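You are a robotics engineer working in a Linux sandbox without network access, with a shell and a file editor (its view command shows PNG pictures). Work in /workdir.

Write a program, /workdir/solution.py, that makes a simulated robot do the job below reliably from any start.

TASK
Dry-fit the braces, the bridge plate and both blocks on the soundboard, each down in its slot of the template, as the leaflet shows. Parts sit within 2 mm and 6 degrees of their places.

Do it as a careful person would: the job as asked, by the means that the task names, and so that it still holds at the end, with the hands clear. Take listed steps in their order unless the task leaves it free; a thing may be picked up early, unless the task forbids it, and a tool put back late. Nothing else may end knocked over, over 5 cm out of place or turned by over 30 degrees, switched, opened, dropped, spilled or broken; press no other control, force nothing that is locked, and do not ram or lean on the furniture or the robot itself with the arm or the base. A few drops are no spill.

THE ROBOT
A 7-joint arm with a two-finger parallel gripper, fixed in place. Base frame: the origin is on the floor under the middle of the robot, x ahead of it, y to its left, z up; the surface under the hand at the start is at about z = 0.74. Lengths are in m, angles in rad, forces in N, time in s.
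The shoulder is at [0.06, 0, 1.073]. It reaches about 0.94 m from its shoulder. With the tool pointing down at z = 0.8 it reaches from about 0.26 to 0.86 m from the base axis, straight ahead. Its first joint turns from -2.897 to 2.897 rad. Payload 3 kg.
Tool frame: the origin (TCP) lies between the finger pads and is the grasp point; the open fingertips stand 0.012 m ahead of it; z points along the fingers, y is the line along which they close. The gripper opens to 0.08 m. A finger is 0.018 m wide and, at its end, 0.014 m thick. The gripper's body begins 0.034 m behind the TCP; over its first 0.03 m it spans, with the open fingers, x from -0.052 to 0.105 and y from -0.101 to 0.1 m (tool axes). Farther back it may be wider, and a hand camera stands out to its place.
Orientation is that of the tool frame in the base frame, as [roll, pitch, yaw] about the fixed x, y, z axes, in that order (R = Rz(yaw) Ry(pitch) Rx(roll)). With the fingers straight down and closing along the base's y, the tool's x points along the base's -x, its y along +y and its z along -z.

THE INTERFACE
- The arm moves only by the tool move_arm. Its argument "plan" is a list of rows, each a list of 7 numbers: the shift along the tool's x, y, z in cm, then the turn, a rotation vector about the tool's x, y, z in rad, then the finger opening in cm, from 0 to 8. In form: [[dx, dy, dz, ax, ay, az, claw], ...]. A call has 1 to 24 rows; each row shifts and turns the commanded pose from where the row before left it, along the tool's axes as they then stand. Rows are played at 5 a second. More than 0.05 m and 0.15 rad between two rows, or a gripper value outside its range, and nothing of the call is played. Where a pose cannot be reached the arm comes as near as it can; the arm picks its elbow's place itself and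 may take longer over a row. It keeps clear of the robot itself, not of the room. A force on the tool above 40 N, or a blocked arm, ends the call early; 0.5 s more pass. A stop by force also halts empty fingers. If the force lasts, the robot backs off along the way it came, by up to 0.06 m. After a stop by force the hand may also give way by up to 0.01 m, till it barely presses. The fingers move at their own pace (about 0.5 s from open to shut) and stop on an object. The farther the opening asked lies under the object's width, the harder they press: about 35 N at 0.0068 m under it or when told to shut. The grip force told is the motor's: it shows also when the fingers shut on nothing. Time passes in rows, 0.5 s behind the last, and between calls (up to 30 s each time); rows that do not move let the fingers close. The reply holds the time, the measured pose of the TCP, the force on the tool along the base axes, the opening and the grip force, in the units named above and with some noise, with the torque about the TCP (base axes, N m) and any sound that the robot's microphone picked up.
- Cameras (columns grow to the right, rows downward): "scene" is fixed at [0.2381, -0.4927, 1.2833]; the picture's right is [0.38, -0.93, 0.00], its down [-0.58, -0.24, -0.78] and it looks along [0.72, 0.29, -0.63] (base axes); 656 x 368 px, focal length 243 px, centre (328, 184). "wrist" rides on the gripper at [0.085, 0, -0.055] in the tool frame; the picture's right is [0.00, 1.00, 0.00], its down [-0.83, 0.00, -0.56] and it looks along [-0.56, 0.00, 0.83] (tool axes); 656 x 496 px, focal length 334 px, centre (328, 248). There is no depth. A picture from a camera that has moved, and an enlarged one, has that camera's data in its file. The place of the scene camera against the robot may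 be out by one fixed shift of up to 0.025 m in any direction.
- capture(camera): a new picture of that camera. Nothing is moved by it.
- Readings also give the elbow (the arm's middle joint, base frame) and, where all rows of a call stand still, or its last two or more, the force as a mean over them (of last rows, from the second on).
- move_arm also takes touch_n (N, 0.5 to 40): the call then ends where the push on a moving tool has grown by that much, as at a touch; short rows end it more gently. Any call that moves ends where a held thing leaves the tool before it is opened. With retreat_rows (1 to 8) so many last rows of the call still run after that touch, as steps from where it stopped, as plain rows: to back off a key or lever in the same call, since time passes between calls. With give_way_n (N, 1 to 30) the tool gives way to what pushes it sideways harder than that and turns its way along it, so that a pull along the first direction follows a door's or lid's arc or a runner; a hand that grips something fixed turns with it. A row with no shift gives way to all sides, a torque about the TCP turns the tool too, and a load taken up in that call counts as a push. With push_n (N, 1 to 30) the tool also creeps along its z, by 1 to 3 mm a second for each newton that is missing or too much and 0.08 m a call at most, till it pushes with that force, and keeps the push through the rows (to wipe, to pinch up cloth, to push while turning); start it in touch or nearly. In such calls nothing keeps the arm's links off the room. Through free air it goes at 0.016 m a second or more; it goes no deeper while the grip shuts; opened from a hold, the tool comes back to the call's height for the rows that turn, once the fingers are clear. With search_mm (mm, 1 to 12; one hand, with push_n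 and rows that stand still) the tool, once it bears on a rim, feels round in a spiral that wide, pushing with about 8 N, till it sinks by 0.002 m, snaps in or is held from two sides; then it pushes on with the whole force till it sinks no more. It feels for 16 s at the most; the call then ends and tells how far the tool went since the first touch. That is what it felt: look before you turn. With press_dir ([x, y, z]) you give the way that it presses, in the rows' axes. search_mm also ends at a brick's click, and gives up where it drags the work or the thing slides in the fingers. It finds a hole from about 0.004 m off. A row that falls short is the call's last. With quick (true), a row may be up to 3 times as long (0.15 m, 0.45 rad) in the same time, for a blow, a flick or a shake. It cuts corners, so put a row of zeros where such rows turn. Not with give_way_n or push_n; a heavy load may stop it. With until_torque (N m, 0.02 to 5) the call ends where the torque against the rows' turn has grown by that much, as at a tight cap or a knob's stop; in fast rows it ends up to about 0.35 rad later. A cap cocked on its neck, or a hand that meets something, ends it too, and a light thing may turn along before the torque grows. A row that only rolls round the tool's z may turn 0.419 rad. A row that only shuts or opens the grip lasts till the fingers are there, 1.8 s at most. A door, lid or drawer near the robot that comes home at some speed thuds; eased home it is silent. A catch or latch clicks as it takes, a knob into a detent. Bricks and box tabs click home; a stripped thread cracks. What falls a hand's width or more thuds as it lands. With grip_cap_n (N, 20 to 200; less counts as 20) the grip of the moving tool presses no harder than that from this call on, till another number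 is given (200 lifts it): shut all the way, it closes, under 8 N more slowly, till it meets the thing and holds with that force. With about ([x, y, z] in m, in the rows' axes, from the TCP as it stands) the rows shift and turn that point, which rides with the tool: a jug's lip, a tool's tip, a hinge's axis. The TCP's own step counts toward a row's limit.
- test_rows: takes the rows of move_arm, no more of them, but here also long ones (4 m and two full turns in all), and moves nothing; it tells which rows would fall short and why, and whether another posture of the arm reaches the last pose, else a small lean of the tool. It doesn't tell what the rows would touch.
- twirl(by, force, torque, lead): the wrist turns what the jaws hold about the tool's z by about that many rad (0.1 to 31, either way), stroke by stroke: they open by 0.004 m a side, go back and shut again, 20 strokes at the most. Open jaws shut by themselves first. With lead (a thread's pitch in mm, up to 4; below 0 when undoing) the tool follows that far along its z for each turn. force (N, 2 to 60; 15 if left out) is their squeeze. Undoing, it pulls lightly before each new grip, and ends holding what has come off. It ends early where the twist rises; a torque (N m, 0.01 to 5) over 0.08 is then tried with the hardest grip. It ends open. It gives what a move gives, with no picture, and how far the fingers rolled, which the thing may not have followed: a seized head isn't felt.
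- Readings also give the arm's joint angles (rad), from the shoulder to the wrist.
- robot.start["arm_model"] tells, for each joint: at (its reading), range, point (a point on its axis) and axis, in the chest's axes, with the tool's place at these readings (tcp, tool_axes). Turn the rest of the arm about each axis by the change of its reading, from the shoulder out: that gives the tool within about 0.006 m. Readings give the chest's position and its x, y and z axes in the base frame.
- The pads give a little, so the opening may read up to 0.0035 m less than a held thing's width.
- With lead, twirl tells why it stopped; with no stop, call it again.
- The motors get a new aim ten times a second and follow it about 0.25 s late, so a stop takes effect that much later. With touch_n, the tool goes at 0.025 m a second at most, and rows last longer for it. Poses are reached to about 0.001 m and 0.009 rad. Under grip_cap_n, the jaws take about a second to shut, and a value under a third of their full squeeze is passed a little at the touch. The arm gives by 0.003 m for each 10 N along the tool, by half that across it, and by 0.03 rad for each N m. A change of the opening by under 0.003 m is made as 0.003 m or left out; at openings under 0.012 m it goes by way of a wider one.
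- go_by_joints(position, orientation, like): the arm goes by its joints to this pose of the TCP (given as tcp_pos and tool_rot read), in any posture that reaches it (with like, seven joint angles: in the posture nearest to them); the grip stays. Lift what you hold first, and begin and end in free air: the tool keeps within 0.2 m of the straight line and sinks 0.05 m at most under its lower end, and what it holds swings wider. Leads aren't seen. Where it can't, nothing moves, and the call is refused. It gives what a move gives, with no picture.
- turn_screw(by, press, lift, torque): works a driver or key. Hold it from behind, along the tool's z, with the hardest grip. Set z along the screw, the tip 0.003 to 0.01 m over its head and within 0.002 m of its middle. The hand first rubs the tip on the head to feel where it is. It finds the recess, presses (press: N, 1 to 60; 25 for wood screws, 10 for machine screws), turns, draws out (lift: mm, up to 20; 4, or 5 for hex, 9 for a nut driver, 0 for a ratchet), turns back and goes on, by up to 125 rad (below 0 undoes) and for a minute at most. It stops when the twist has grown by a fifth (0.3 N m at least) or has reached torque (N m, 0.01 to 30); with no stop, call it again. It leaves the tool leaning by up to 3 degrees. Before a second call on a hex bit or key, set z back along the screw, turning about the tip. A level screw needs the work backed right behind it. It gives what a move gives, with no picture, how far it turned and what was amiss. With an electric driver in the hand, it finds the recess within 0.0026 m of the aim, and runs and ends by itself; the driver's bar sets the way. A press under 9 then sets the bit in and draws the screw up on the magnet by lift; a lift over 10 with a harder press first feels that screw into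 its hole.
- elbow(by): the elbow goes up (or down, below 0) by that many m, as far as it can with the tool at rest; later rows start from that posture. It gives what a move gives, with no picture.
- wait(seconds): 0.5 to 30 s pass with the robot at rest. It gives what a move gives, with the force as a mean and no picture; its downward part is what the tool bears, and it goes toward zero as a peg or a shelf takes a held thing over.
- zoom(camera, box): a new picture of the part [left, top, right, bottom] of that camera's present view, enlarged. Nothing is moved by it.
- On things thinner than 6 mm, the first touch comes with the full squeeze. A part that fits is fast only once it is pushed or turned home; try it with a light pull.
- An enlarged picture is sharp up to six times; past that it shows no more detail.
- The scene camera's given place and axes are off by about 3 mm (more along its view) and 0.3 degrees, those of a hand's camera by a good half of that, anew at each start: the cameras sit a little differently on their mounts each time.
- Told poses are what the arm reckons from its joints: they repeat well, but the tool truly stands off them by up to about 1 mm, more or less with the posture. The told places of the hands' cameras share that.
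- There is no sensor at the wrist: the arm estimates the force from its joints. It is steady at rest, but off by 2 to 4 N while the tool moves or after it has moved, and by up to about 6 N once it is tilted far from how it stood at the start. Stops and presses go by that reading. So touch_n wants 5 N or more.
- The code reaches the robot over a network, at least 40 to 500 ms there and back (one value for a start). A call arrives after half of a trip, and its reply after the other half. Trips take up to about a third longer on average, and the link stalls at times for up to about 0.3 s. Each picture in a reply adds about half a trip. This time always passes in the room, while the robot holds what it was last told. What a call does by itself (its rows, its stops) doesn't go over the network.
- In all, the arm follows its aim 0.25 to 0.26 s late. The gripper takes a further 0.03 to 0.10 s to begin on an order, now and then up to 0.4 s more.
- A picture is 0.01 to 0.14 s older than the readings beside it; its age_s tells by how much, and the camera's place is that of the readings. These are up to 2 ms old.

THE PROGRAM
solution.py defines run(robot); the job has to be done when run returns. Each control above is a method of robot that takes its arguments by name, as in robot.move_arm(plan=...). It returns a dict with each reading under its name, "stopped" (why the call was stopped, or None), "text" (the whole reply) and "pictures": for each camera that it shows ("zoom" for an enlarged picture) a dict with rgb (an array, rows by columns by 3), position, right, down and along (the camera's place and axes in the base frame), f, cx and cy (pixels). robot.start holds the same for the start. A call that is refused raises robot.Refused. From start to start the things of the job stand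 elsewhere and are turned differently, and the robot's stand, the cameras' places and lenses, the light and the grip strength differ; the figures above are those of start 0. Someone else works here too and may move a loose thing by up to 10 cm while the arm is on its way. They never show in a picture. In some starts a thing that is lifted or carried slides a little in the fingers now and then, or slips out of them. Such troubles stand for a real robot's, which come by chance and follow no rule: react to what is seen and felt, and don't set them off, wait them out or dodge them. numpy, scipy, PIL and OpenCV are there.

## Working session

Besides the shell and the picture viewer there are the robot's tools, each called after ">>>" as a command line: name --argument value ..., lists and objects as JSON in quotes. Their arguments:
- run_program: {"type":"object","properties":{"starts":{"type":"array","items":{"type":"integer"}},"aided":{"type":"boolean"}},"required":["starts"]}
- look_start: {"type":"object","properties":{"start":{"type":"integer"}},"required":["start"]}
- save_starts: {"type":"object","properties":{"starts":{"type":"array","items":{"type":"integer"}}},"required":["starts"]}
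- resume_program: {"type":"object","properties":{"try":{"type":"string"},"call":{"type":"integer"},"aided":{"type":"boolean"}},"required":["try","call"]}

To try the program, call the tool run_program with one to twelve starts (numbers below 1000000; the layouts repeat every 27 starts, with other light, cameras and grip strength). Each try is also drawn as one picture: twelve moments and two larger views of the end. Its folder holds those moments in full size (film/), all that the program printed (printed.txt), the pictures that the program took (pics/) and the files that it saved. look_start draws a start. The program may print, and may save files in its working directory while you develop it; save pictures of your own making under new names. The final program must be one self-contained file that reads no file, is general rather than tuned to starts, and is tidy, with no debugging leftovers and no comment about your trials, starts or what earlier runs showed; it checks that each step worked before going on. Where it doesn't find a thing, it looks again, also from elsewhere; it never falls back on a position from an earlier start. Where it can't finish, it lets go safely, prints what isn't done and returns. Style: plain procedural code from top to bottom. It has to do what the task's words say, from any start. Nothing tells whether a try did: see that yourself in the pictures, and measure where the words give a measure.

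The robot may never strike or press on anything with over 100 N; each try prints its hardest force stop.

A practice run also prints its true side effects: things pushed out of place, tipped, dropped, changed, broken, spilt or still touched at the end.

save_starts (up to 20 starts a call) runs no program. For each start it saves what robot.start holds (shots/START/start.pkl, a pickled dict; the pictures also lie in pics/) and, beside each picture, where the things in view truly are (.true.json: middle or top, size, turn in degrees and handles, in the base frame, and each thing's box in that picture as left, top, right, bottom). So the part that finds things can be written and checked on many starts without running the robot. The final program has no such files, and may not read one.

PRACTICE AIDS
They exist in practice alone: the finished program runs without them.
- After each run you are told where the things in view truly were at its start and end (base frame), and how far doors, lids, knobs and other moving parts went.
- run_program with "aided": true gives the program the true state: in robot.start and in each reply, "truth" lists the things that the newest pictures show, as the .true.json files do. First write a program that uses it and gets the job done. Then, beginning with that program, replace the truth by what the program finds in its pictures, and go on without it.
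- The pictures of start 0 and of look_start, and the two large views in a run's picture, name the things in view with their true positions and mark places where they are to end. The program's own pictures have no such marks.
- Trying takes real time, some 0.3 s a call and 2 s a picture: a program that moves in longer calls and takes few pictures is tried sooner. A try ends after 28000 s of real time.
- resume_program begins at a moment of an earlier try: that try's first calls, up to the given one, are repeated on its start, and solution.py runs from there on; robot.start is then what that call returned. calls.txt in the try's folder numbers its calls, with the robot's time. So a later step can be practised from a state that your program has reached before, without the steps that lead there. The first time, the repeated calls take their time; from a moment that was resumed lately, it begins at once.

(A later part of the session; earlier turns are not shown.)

View /workdir/pics/m.png

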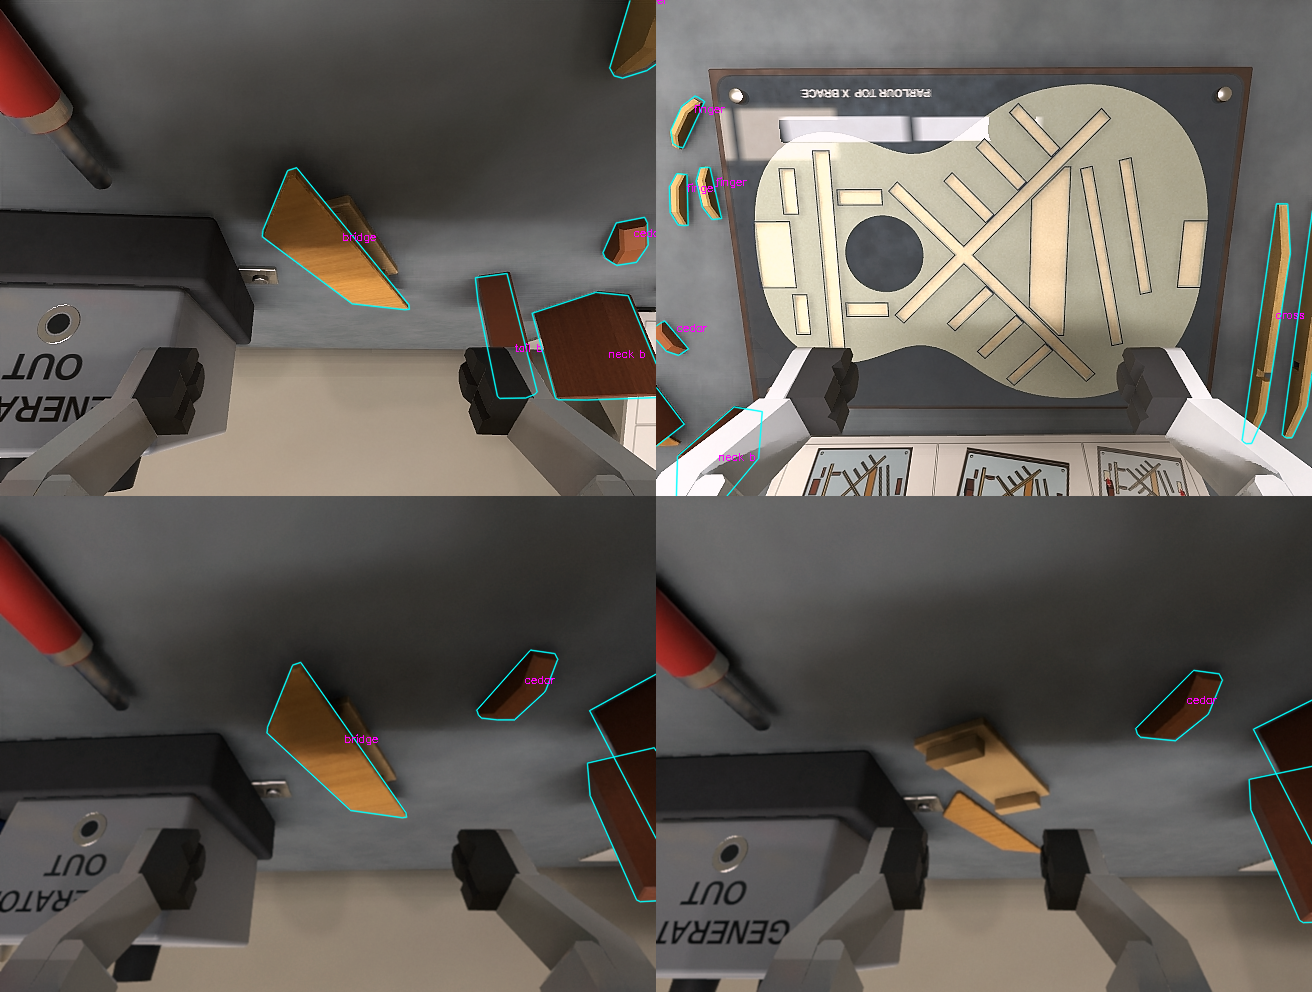

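```bash
cd /workdir; wc -l src/*; cat src/a_const.py src/b_geom.py
```

```text
  106 src/a_const.py
  102 src/b_geom.py
  106 src/c_pic.py
   49 src/d_board.py
  223 src/d_parts.py
  198 src/e_move.py
   65 src/f_cal.py
  152 src/g_plan.py
  218 src/h_hand.py
  229 src/i_job.py
 1448 total
"""Dry-fit the braces, the bridge plate and the blocks of a guitar top in their template.

Everything is found with the wrist camera. Poses are 4x4 matrices in the base frame. The board's
frame lies on the soundboard at the crossing of the X brace, with y toward the tail. A part's frame
lies in the middle of its underside, with x along it. A "stance" is the hand's x, y, z, heading and
lean; at lean 0 the fingers point down, and the camera rides behind them and looks along the heading.
"""
from dataclasses import dataclass
from itertools import product
from types import SimpleNamespace

import cv2
import numpy as np
from scipy.ndimage import gaussian_filter1d
from scipy.optimize import least_squares
from scipy.spatial.transform import Rotation

MM = 0.001
DEG = np.pi / 180

# The parts: length, width and height in mm. The notches of the cross braces lie toward their +x.
SIZES = {
    "cross brace": (255, 8, 15), "lower cross brace": (255, 8, 15), "upper cross brace": (255, 8, 15),
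    "long tone bar": (165, 7, 13), "short tone bar": (120, 7, 13), "finger brace": (48, 7, 12),
    "transverse bar": (180, 11, 15), "cedar brace": (36, 10, 11),
    "bridge plate": (152, 30, 3), "neck block": (58, 30, 68), "tail block": (58, 18, 68),
}
LYING = " on its side"          # such a part's frame has z up, and its underside faces +y
SIZES |= {kind + LYING: (length, height, width) for kind, (length, width, height) in SIZES.items()}
PLATE_OUTLINE = [(76, 15), (-76, 15), (-76, 12), (-49, -15), (49, -15), (76, 12)]
PALE_WOOD = ("cross brace", "long tone bar", "short tone bar", "finger brace", "transverse bar", "bridge plate")
RED_WOOD = ("cedar brace", "neck block", "tail block")
NOTCH_AT = 42.5 * MM
RISER = 13 * MM                 # the plate waits on a rest of this height
RISER_SPAN = [(-43, 43), (-20, 20), (-13, 0)]

# The template's slots in the leaflet's order: part, x and y in mm, direction in degrees.
SLOTS = [
    ("bridge plate", 0, 77, 0),
    ("lower cross brace", -30.05, 30.05, -45), ("upper cross brace", 30.05, 30.05, -135),
    ("long tone bar", 5, 126, 13), ("short tone bar", -24, 154, 13),
    ("finger brace", 107.83, 61.87, -45), ("finger brace", 79.55, 33.59, -45), ("finger brace", 51.27, 5.3, -45),
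    ("finger brace", -51.27, 5.3, 45), ("finger brace", -79.55, 33.59, 45), ("finger brace", -107.83, 61.87, 45),
    ("transverse bar", 0, -122, 0),
    ("cedar brace", 52, -91, 90), ("cedar brace", -52, -91, 90),
    ("cedar brace", 57, -153, 0), ("cedar brace", -57, -153, 0),
    ("neck block", 0, -172, 0), ("tail block", 0, 207, 0),
]
TEMPLATE = 3 * MM               # thickness of the template
BOARD = 21 * MM                 # height of the soundboard's face over the bench
LINE_OUT = 1.68 * MM            # a dark line runs this far outside each part's place
BOARD_SPAN = [(-157, 157), (-210, 241), (-21, 3)]
BODY = [(25, -187), (63, -175), (83, -165), (98, -150), (104, -135), (106, -115), (103, -95), (96, -75),
        (89, -55), (88, -41), (91, -25), (101, -5), (116, 15), (129, 35), (137, 55), (142, 75), (143.5, 105),
        (139, 135), (131, 155), (117, 175), (94, 195), (72, 205), (45, 213), (0, 218)]
SOUNDHOLE = (0, -72, 35)

# The hand, in the tool frame.
TIP = 12 * MM
CAMERA_AT = np.array([85, 0, -55]) * MM
CAMERA_TILT = 0.597
FINGER_SHAPE = [        # convex pieces, in mm, with y from the pad's face
    [(x, y, z) for x in (-9.6, 9.6) for y, z in ((0.5, 11), (11, 12), (0.5, -4), (15, -7))],
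    [(x, y, z) for x, y, z in [(11, 7, -4), (11, 15, -4), (13, 10, -34), (13, 28, -22), (13, 28, -34)]
     for x in (-x, x)],
]
HAND_SPANS = [          # boxes in mm: body, camera, its bracket, connector, flange, wrist
    [(-22, 22), (-102, 102), (-60, -33)], [(-32, 32), (-104, 104), (-105, -52)],
    [(75, 117), (-22, 22), (-100, -51)], [(0, 100), (-22, 22), (-110, -66)],
    [(-55, 0), (-20, 20), (-88, -47)], [(-46, 46), (-46, 46), (-260, -100)],
]
FINGER_SPANS = [(9.5, 0, 14, (-7, 12)), (11.5, 4, 21, (-14, -7)), (12.5, 4, 28, (-34, -14))]
UPPER_ARM, FOREARM, WRIST_BACK, WRIST_ASIDE, ARM_REACH = 0.3266, 0.3928, 0.207, 0.088, 0.715
LEAST_BEND = 18 * DEG           # with the hand more nearly in line with the forearm, the wrist flips over
HOME, HOME_POSTURE = np.array([0.56, 0, 1.02, 0, 0]), [0, 0.3, 0, 1.8, 0, 1.0, -0.8]
LEANS = np.array([0, -8, 8, -16, 16, -24, 24, 30, -32, -40]) * DEG
TWIST_RANGE = (-110 * DEG, 200 * DEG)

# What the hand keeps out of, in the board's frame, in mm: the wall beyond the tail, the back wall,
# the pedal board with its pedals and their knobs, and the leaflet, which leans back from behind the board.
FURNITURE = [
    [(-700, 500), (620, 700), (-21, 900)], [(420, 500), (-1200, 700), (-21, 900)],
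    [(79, 230), (-1200, -494), (-21, 5)], [(83, 230), (-1200, -503), (-21, 67)], [(102, 230), (-1200, -515), (-21, 87)],
]
LEAFLET_PLACE = [(160, 400), (-200, 220), (-21, -20)]
PARKING = [(-300, 150), (-480, 540)]
LEAFLET_FOOT, LEAFLET_LEAN, LEAFLET_SPAN = 178 * MM, 28 * DEG, [(0, 60), (-290, 370), (0, 310)]

CELL = 1.5 * MM         # grid of the views from above
RESTING = [5 * MM, 5 * MM, 0.2 * MM, 1e-4, 1e-4, 0.1]       # how far a first guess of a pose may be off
IN_HAND = [3 * MM, MM, 0.02 * MM, 1e-4, 1e-4, 0.01]
FALLEN = [8 * MM, 8 * MM, 3 * MM, 0.03, 0.05, 0.2]
SEEN_WELL = 0.8         # a part is measured only within a ball of this size that hangs under the camera
HOVER = 55 * MM
IN_VIEW = 81 * MM       # the camera sees the end of a held part up to this far behind the fingers
# The fingertips' way over a lying brace that they roll upright, in its frame and in multiples of its thickness.
ROLL_PATH = np.array([(0, 0.43, -0.14), (0, 0.86, -0.5), (0, 1.3, -0.57), (0, 2.6, -0.57)])

ATTEMPTS = 9            # for each slot
TIME_LIMIT = 3600       # s, for the whole job

# Views of the bench: the point looked at in the board's frame and its distance in mm, heading and tilt in degrees.
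SURVEY = [(0, -350, 360, -90, 15), (0, 420, 340, 90, 25), (-220, -100, 330, 0, 10), (170, -350, 280, -20, 25),
          (-120, -420, 280, 0, 10), (100, 400, 340, 20, 15), (-200, 300, 340, 0, 10), (150, -420, 260, -90, 30),
          (200, -300, 300, 140, 5), (0, 480, 260, 90, 15)]
BOARD_VIEWS = [(0, 20, 330, 0, 10), (0, 100, 220, 0, 15), (0, -110, 220, 0, 15)]


# ---------------------------------------------------------------- geometry

def frame(position=(0, 0, 0), turn=(0, 0, 0)):
    """The pose with this position and this rotation vector."""
    pose = np.eye(4)
    pose[:3, :3] = cv2.Rodrigues(np.array(turn, float))[0]
    pose[:3, 3] = position
    return pose


def inverse(pose):
    return np.linalg.inv(pose)


def apply(pose, points):
    return np.asarray(points, float) @ pose[:3, :3].T + pose[:3, 3]


def heading(pose):
    return np.arctan2(pose[1, 0], pose[0, 0])


def wrap(angle):
    return (angle + np.pi) % (2 * np.pi) - np.pi


def tool_pose(stance):
    return frame(stance[:3], (0, 0, stance[3])) @ frame(turn=(0, np.pi - stance[4], 0))


def stance_of(pose):
    """The stance nearest to a tool pose, with the heading on the turn that the last joint can make."""
    middle = np.arctan2(pose[1, 3], pose[0, 3]) + 45 * DEG
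    yaw = middle + wrap(np.arctan2(-pose[0, 1], pose[1, 1]) - middle)
    lean = np.arctan2(pose[:2, 2] @ [np.cos(yaw), np.sin(yaw)], -pose[2, 2])
    return np.r_[pose[:3, 3], yaw, lean]


def span_corners(span):
    return np.array([(x, y, z) for x in span[0] for y in span[1] for z in span[2]]) * MM


def family(kind):
    """The name that a part goes by before its notch and the way it lies are known."""
    return kind.removesuffix(LYING).removeprefix("lower ").removeprefix("upper ")


def footprint(kind):
    """The outline of a part's underside, counter-clockwise."""
    length, width, _ = SIZES[kind]
    if kind == "bridge plate":
        return np.array(PLATE_OUTLINE) * MM
    return np.array([(length, width), (-length, width), (-length, -width), (length, -width)]) * MM / 2


def lying_frame(kind):
    """The frame of a standing part in the frame that it has on its side."""
    _, width, height = SIZES[kind]
    return frame((0, width * MM / 2, height * MM / 2), (np.pi / 2, 0, 0))


def corners(kind):
    """The corners of a part. Braces and blocks have bevelled tops, braces also tapered ends."""
    length, width, height = SIZES[kind]
    if LYING in kind:
        return apply(lying_frame(kind), corners(kind.removesuffix(LYING)))
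    if kind == "bridge plate":
        return np.array([(x, y, z) for x, y in footprint(kind) for z in (0, height * MM)])
    end, side = length / 2, width / 2
    if "block" in kind:
        quarter = [(end, side, 0), (end, side, height - 1.2), (end - 1.2, side - 1.2, height)]
    else:
        quarter = [(x, y, z) for x, top in ((end, 4.4), (end - min(45, 0.255 * length), height))
                   for y, z in ((side, 0), (side, top - 1.5), (side - 1.2, top))]
    return np.array([(a * x, b * y, z) for a in (-1, 1) for b in (-1, 1) for x, y, z in quarter]) * MM


def slot_pose(slot):
    """Where a slot's part belongs, in the board's frame."""
    return frame((slot[1] * MM, slot[2] * MM, 0), (0, 0, slot[3] * DEG))


def template_lines():
    """Points on the template's dark lines, and the lines' directions, in the board's frame."""
    outlines = [apply(slot_pose(s), np.pad(footprint(s[0]), ((0, 0), (0, 1))))[:, :2] for s in SLOTS]
    points, directions = [], []
    for outline in outlines:
        others = [(o / MM).astype(np.float32) for o in outlines if o is not outline]
        for a, b in zip(outline, np.roll(outline, -1, 0)):
            length = np.linalg.norm(b - a)
            along = (b - a) / length
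            for s in np.linspace(MM, length - MM, max(3, int(length / (3 * MM)))):
                p = a + s * along + LINE_OUT * np.array([along[1], -along[0]])
                if all(cv2.pointPolygonTest(o, tuple(p / MM), True) < -4 for o in others):
                    points.append((*p, TEMPLATE))
                    directions.append((*along, 0))
    return np.array(points), np.array(directions)


LINE_POINTS, LINE_DIRECTIONS = template_lines()
```

```bash
cd /workdir; cat src/g_plan.py
```

```text
# ---------------------------------------------------------------- choosing grasps

def grasp(part, hold, squeezed, width, opening, fits, cost):
    """A way to grip a part. hold is the tool's pose in the frame of the part, which has the pose squeezed once
    it is gripped; fits tells whether it can go into its slot like that; serves lists the grasps it makes room for."""
    return SimpleNamespace(part=part, hold=hold, squeezed=squeezed, stance=stance_of(squeezed @ hold), goal=None,
                           width=width * MM, opening=opening * MM, fits=fits, cost=cost, serves=[])


def tip_heights(part, on_rest, tight, lean, skew, endways):
    """How far over a part's underside the lowest point of the fingertips may be, in mm."""
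    height, steep = SIZES[part.kind][2], abs(lean) < 0.2
    if part.kind == "bridge plate":
        return [tips for tips in [-0.3] * int(steep) + [-3, -6, -9] * on_rest if not skew or tips + 18 * abs(np.sin(lean)) < 1.5]
    if "block" in part.kind:
        return [height - 28] + [height - 17] * (tight and not steep) if abs(skew) < 0.5 else []
    if endways:
        return [] if skew else [1.5]
    if part.stray or LYING in part.kind or not steep:
        return [2]
    return [4.8] + [height - 7] * (tight and height > 12)


def grasps(part, on_rest, spare):
    """The ways to grip a part with so many mm to spare between the fingers. A skew grip turns it as it closes."""
    length, width, _ = SIZES[part.kind]
    block, plate, ready = "block" in part.kind, part.kind == "bridge plate", not part.stray and LYING not in part.kind
    most = 48 if plate else 19 if block else length / 2 - 0.7 * min(45, 0.255 * length)
    offsets = np.linspace(-most, most, 5 if block else 2 * int(min(most / 3, 12)) + 1)
    places = [(s, yaw, width) for s in offsets for yaw in (0, 180)] + [(0, yaw, length) for yaw in (90, -90) if length < 70]
    skews = np.array((0, -12, 12, -24, 24) if plate else (0, -20, 20, -40, 40) if length < 70 else (0,)) * DEG
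    for (s, yaw, held), lean, skew in product(places, LEANS, skews):
        endways = held != width
        # On its rest the plate has to turn about a point near its middle, or it would tip off.
        pivot = 0.3 * s if on_rest else s
        squeezed = part.pose @ frame((pivot * MM, 0, 0), (0, 0, skew)) @ frame((-pivot * MM, 0, 0))
        opening = held / np.cos(skew) + (19 + 2 * abs(s - pivot)) * abs(np.tan(skew)) + spare
        for tips in tip_heights(part, on_rest, spare < 8, lean, skew, endways):
            hold = tool_pose(np.r_[s * MM, 0, (tips + 9 * abs(np.sin(lean))) * MM, yaw * DEG, lean]) @ frame((0, 0, -TIP))
            fits = ready and abs(lean) < 0.2 and (block or not endways) and not (plate and (skew or tips < -1))
            cost = abs(lean) / 0.15 + abs(skew) / 0.08 + abs(s) / (0.25 * length) + 2 * endways + min(tips, 0) / 6
            yield grasp(part, hold, squeezed, held, opening, fits, cost + 8 - spare)


def righting_grasps(part, spare):
    """The ways to grip a toppled block at a slant near one end, so that the hand can turn it upright."""
    length, width, height = SIZES[part.kind]
    for pose, way, lean in product((part.pose, part.pose @ frame((0, 0, height * MM), (0, np.pi, 0))), (1, -1), (45, 40)):
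        hold = tool_pose(np.r_[0, way * (width / 2 - 16.5) * MM, (height - 10) * MM, way * 90 * DEG, lean * DEG])
        if (pose @ hold)[2, 2] < -0.5:
            yield grasp(part, hold, pose, length, length + 2 * spare, False, (45 - lean) / 5 + 8 - spare)


def hand_gaps(job, stances, opening, part):
    """How near the hand comes to the fixed things and to each other part, in each stance."""
    tools, riders = [tool_pose(s) for s in stances], hand_boxes(opening)
    bench, board, *others = fixed_boxes(job)
    tips, rest = riders[:2], riders[2:]
    fixed = gaps(tools, rest, [bench, board] + others).min(1)
    beside_board = body(part)[:, 2].min() < job.board[2, 3] - 5 * MM
    fixed = np.minimum(fixed, gaps(tools, tips, others + [board] * bool(beside_board)).min(1))
    near = [p for p in job.parts if p is not part and np.linalg.norm(p.pose[:2, 3] - part.pose[:2, 3]) < 0.35]
    return fixed, gaps(tools, riders, [part_box(p.kind, p.pose) for p in near] + [bench])[:, :-1], near


def squeeze_cost(gap):
    return np.where(gap > 1.5 * MM, np.maximum(0, 7 * MM - gap) / MM, np.inf)


def pick_options(job, part):
    """All grasps of a part that the arm reaches, with their costs and the parts that are in their way."""
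    on_rest = job.riser is None and bool(part.pose[2, 3] - job.board[2, 3] + BOARD > RISER - 2 * MM) and not part.stray
    found = []
    for spare in (8, 4.5):
        options = righting_grasps(part, spare) if part.pose[2, 2] < 0.3 else grasps(part, on_rest, spare)
        options = [o for o in options
                   if o.opening <= 0.08 and in_reach(job, o.stance) and in_reach(job, raised(o.stance, HOVER))]
        for opening in {o.opening for o in options}:
            group = [o for o in options if o.opening == opening]
            fixed, loose, near = hand_gaps(job, [o.stance for o in group], opening, part)
            for option, to_fixed, to_loose in zip(group, fixed, loose):
                option.blockers = [p for p, gap in zip(near, to_loose) if gap <= 1.5 * MM]
                option.cost += squeeze_cost(min([to_fixed, *to_loose[to_loose > 1.5 * MM]]))
                option.cost += max(0, 4 - reach_left(job, option.stance) / (3 * MM))
                option.cost += 4 * sum(np.allclose(option.stance, s, 0, 0.012) for s in job.failed)
        found += [o for o in options if np.isfinite(o.cost)]
        if any(o.cost < 4 and not o.blockers for o in found):
            break
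    return sorted(found, key=lambda o: o.cost)


def slot_goals(job, slot):
    """The poses that a slot's part may end in."""
    pose = job.board @ slot_pose(slot)
    one_way = slot[0] == "bridge plate" or "cross" in slot[0]
    return [pose] if one_way else [pose, pose @ frame(turn=(0, 0, np.pi))]


def plan_fitting(job, options, slot):
    """Give each grasp the goal to which it can take its part straight away, if any, and add the cost of that."""
    extra = np.full(len(options), np.inf)
    for goal in slot_goals(job, slot):
        stances = [stance_of(goal @ option.hold) for option in options]
        usable = [i for i, stance in enumerate(stances) if options[i].fits and in_reach(job, stance)
                  and apply(inverse(options[i].hold), corners(slot[0]))[:, 0].max() < IN_VIEW]
        for width in {options[i].width for i in usable}:
            group = [i for i in usable if options[i].width == width][:80]
            ghost = Part(slot[0], goal)
            fixed, loose, _ = hand_gaps(job, [stances[i] for i in group], width + 6 * MM, ghost)
            for i, gap in zip(group, np.column_stack([fixed, loose]).min(1)):
                cost = squeeze_cost(gap + MM) + abs(stances[i][3] - options[i].stance[3]) / 3
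                if cost < extra[i]:
                    extra[i], options[i].goal = cost, goal
    for option, cost in zip(options, extra):
        option.cost += cost if option.goal is not None else 30 if slot[0] == "bridge plate" else 12


def on_free_bench(job, points):
    """Whether points lie over the stretch of the bench where parts may be set down."""
    low, high = np.array(PARKING).T * MM
    places = apply(inverse(job.board), points)[..., :2]
    return np.all((places > low) & (places < high))


def parking_places(job, part, hold, opening):
    """Free places on the bench for a part that is held like this, the best first.

    At a good place the part can be gripped anew from either end, and it is in the way of no waiting grasp.
    """
    length, _, height = np.array(SIZES[part.kind]) * MM
    others = obstacles(job, part)[1:]
    others += [(tool_pose(o.stance) @ pose, half) for o in job.waiting for pose, half in hand_boxes(o.opening)]
    low, high = np.array(PARKING).T * MM
    places = np.array([job.board @ frame((x, y, -BOARD), (0, 0, turn * DEG)) for turn in range(0, 360, 45)
                       for x in np.arange(low[0], high[0], 0.03) for y in np.arange(low[1], high[1], 0.04)])
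    room = gaps(places, [part_box(part.kind, np.eye(4))], others).min(1)
    ends = [(-length / 2, 0, 0), (length / 2, 0, 0)]
    usable = np.array([free > 15 * MM and 0.5 < np.hypot(*p[:2, 3]) < 0.79 and on_free_bench(job, apply(p, ends))
                       and in_reach(job, stance_of(p @ hold)) for p, free in zip(places, room)])
    turned = np.array([stance_of(p @ hold)[3] for p in places]) - stance_of(part.pose @ hold)[3]
    away = np.linalg.norm(places[:, :2, 3] - part.pose[:2, 3], axis=1)
    score = np.minimum(room, 0.04 + height) - 0.03 * away - 0.004 * abs(turned) - ~usable
    best = np.argsort(-score)[:400]
    places, score, usable = places[best], score[best], usable[best]
    usable &= gaps(places @ hold, hand_boxes(opening), others).min(1) > 10 * MM
    for x, yaw in ((-length / 4, 0), (length / 4, np.pi)):
        tools = places @ tool_pose((x, 0, max(height - 16 * MM, 14 * MM), yaw, 0))
        clear = gaps(tools, hand_boxes(opening), others).min(1) > 5 * MM
        score += 0.03 * (clear & [in_reach(job, stance_of(tool)) for tool in tools])
    return [places[i] for i in np.argsort(-score) if usable[i]][:12]
```

```bash
cd /workdir; cat src/h_hand.py
```

```text
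# ---------------------------------------------------------------- picking and placing

def holding(job):
    return -4 * MM < job.opening - job.width < 3 * MM


def touch_down(job, stance, past):
    """Go down to a stance and a little past it, till something is touched, and ease off."""
    move(job, [raised(stance, -past)], MM, touch_n=8)
    move(job, [raised(stance, job.tool[2, 3] - stance[2] + MM)])


def pick(job, option):
    """Go down from above a part, grip it and lift it."""
    part, stance = option.part, option.stance
    job.claw, job.width, job.waiting = float(option.opening), option.width, option.serves
    if move(job, [raised(stance, 20 * MM)], 10 * MM, touch_n=8):
        move(job, [stance], 2 * MM, touch_n=8)
    if job.tool[2, 3] < stance[2] + 3 * MM:
        if not set_claw(job, 0):
            set_claw(job, 0)        # fingertips that catch on the bench halt the fingers
        if not option.fits and option.width / 2 < job.opening < option.opening - 4 * MM:
            job.width = job.opening
        if holding(job):
            job.held, job.grip = part, inverse(job.tool) @ option.squeezed
            if part.kind == "bridge plate" and job.riser is None and not part.stray:
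                job.riser = part.pose
            return move(job, [raised(stance, 25 * MM)], 8 * MM) and holding(job)
    return False


def let_go(job):
    """Open the fingers a little and rise straight up."""
    if job.held:
        job.held.pose = job.tool @ job.grip
    job.held = None
    set_claw(job, min(0.08, max(job.width, job.opening) + 6 * MM))
    move(job, [raised(job.stance, 45 * MM)], 10 * MM)


def locate_held(job, pic):
    """Measure how the part lies in the fingers. Tells whether it still lies as it was gripped."""
    kind, expected = job.held.kind, job.tool @ job.grip
    hidden = cover(pic, [body(p) for p in job.parts if p is not job.held], 1)
    pose, share, agree = fit_part(pic, kind, expected, hidden, IN_HAND, [4 * MM, 2 * MM, MM, MM])
    debug("held", inverse(expected) @ pose, share, agree, end_signs(pic, kind, pose, hidden))
    job.grip = inverse(job.tool) @ pose
    ends = "block" in kind or end_signs(pic, kind, pose, hidden).min() >= 0
    return agree > 0.7 and ends and np.linalg.norm(pose[:3, 3] - expected[:3, 3]) < 3 * MM


def seen_board(job, pic):
    """The board's pose as this picture shows it."""
    bodies = [apply(job.tool @ job.grip, corners(p.kind)) if p is job.held else body(p) for p in job.parts]
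    hidden = cover(pic, bodies, 1)
    board, count = fit_template(pic, job.board, hidden, [MM] * 3 + [0.002] * 3, [2.5 * MM, 1.5 * MM, MM])
    debug("board", inverse(job.board) @ board, count)
    return board


def feel_in(job, stance):
    """Press lightly and feel round till the held part has dropped into its slot."""
    for enough in (0.2 * MM, 1.6 * MM):
        if job.tool[2, 3] - stance[2] > enough and job.opening > 3 * MM:
            reply = job.robot.move_arm(plan=[[0] * 7] * 3, push_n=12, search_mm=3)
            if not reply["stopped"]:
                # The arm is still sprung against the slot; a stop at a touch takes that off.
                reply = job.robot.move_arm(plan=[[0, 0, 0.1, 0, 0, 0, 0]] * 8, touch_n=2)
            note(job, reply)
            take_stand(job)
            debug("feel", (job.tool[:3, 3] - stance[:3]).round(4) / MM)


def insert(job, option):
    """Bring the held part over its slot, aim it by sight, lower it into the slot and let go.

    The plate is no thicker than the template: the fingertips stop on that, and the plate drops the rest.
    """
    part, in_board = option.part, inverse(job.board) @ option.goal
    plate = part.kind == "bridge plate"
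    for allowed in (5.5 * MM if plate else 2.5 * MM, 6.5 * MM):
        if not (travel(job, raised(stance_of(option.goal @ inverse(job.grip)), 19 * MM)) and holding(job)):
            return False
        pic = snap(job)
        if not locate_held(job, pic):
            return False
        goal = seen_board(job, pic) @ in_board
        stance = stance_of(goal @ inverse(job.grip))
        move(job, [raised(stance, 16 * MM)], 1.5 * MM)
        touch_down(job, stance, 2 * MM)
        debug("down", inverse(goal) @ job.tool @ job.grip)
        if not plate:
            feel_in(job, stance)
        if job.tool[2, 3] - stance[2] < allowed and holding(job):
            let_go(job)
            part.pose = option.goal
            return True
    return False


def park(job):
    """Set the held part down on a free place of the bench."""
    part, hold = job.held, inverse(job.grip)
    for place in parking_places(job, part, hold, job.width + 8 * MM):
        stance = stance_of(place @ hold)
        way = find_way(job, raised(stance, 15 * MM))
        if way:
            if not (holding(job) and move(job, way) and holding(job)):
                return False
            touch_down(job, stance, 10 * MM)
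            held = holding(job)
            let_go(job)
            part.pose, part.stray = place, False
            return held
    return False


def give_up_hold(job):
    """Free the hand after a failed step: whatever it still holds is first lowered till it rests."""
    if job.held and job.opening > 3 * MM and not park(job) and job.held and job.opening > 3 * MM:
        touch_down(job, job.stance, job.stance[2] - job.board[2, 3] + BOARD)
    let_go(job)


def sits_in_slot(job, pic, part):
    """Whether a picture shows a part down in its slot; None if it shows too little of it."""
    goal = seen_board(job, pic) @ inverse(job.board) @ part.pose
    hidden = cover(pic, [body(p) for p in job.parts if p is not part], 1)
    pose, share, agree = fit_part(pic, part.kind, goal, hidden, RESTING, [6 * MM, 4 * MM, 2 * MM, MM], 2.5 * MM)
    off = np.linalg.norm(apply(pose, corners(part.kind)) - apply(goal, corners(part.kind)), axis=1).max()
    debug("seated", part, inverse(goal) @ pose, off / MM, share, agree)
    return None if share < 0.3 else bool(agree > 0.6 and off < 2 * MM)


def side_view(job, part, tilt=40, turn=0):
    """A picture of a part from across its length."""
    length, _, height = np.array(SIZES[part.kind]) * MM
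    across = wrap(2 * heading(part.pose) + 100 * DEG) / 2 + 40 * DEG
    return look_at(job, apply(part.pose, (0, 0, height / 2)), 0.15 + 0.25 * length + height, across + turn, tilt * DEG)


def settle(job, part, slot):
    """If a part lies at its slot, see whether it is down in it. The plate is pressed home if it isn't."""
    pose, kind = part.pose, part.kind
    for goal in slot_goals(job, slot) * (kind in (slot[0], family(slot[0]))):
        apart = min(np.abs(apply(pose @ frame(turn=(0, 0, turn)), corners(kind)) - apply(goal, corners(kind))).max()
                    for turn in (0, np.pi)[:1 + (kind != "bridge plate")])
        if apart < 6 * MM:
            part.kind, part.pose = slot[0], goal
            if kind == "bridge plate":
                stance = fingertip_stance(apply(goal, (0, 0, TEMPLATE)), heading(goal) + 90 * DEG, 0)
                if press(job, part, stance, []):
                    feel_in(job, stance)
                    move(job, [raised(job.stance, 45 * MM)], 10 * MM)
            if sits_in_slot(job, side_view(job, part), part):
                part.slot, part.stray = slot, False
                return True
            part.kind, part.pose = kind, pose
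            break
    return False


# ---------------------------------------------------------------- shifting what can't be gripped

def fingertip_stance(point, yaw, lean):
    """The stance in which the lowest edge of the shut fingertips lies on a point."""
    return stance_of(tool_pose(np.r_[point, yaw, lean]) @ frame((-np.sign(lean) * 9 * MM, 0, -TIP)))


def press(job, part, stance, shifts):
    """Set the shut fingertips on a part, if the hand has room there and for some shifts from there."""
    stances = [stance] + [stance + np.r_[shift, 0, 0] for shift in shifts]
    fixed, loose, _ = hand_gaps(job, stances, 0, part)
    if min(fixed.min(), loose.min(initial=1)) < 2 * MM or not all(in_reach(job, s) for s in stances):
        return False
    job.claw = 0
    return travel(job, raised(stance, 15 * MM)) and not move(job, [raised(stance, -10 * MM)], MM, touch_n=6)


def stroke(job, part, stance, shifts):
    """Press the shut fingertips on a part and draw them along. Tells whether that was done."""
    if not press(job, part, stance, shifts):
        return False
    pressed = raised(stance, job.tool[2, 3] - stance[2] - MM)
    move(job, [pressed] + [pressed + np.r_[shift, 0, 0] for shift in shifts], 4 * MM, touch_n=25)
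    move(job, [raised(job.stance, 45 * MM)], 10 * MM)
    return True


def roll_up(job, part):
    """Try to stand a lying brace up: press on it near its underside and roll it over that edge."""
    _, width, height = np.array(SIZES[part.kind]) * MM
    moved = frame(part.pose[:3, 1] * 20 * MM) @ part.pose
    if gaps([moved], [part_box(part.kind, np.eye(4))], obstacles(job, part)[1:]).min() < 5 * MM:
        return False
    point, shifts = apply(part.pose, (0, width / 2 - 0.4 * height, height)), height * ROLL_PATH @ part.pose[:3, :3].T
    return any(stroke(job, part, fingertip_stance(point, heading(part.pose) + way * 90 * DEG, way * 10 * DEG), shifts)
               for way in (1, -1))


def drag_clear(job, part):
    """Draw a part to where the hand can grip it: lengthwise if that will do, since a brace tips over sideways."""
    length, _, height = np.array(SIZES[part.kind]) * MM
    own, others = [part_box(part.kind, np.eye(4))], obstacles(job, part)[1:]
    allowed = np.minimum(gaps([part.pose], own, others)[0] - 0.5 * MM, 3 * MM)
    distances = np.array([25, 50, 100, 150]) * MM
    for distance, way in [*product(distances, (0, 180)), *product(distances, (90, -90, 45, -45, 135, -135))]:
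        shift = apply(frame(turn=(0, 0, heading(part.pose) + way * DEG)), (distance, 0, 0))
        path = [frame(share * shift) @ part.pose for share in np.linspace(0.1, 1, 10)]
        if not (on_free_bench(job, path[-1][:3, 3]) and np.all(gaps(path, own, others) > allowed)):
            continue
        if any(o.blockers in ([], [part]) for o in pick_options(job, Part(part.kind, path[-1]))):
            for lean, x, yaw in product((0, 15, -15), (0, 0.2, -0.2), range(0, 360, 45)):
                stance = fingertip_stance(apply(part.pose, (x * length, 0, height)), yaw * DEG, lean * DEG)
                if stroke(job, part, stance, [shift / 2, shift]):
                    return
```

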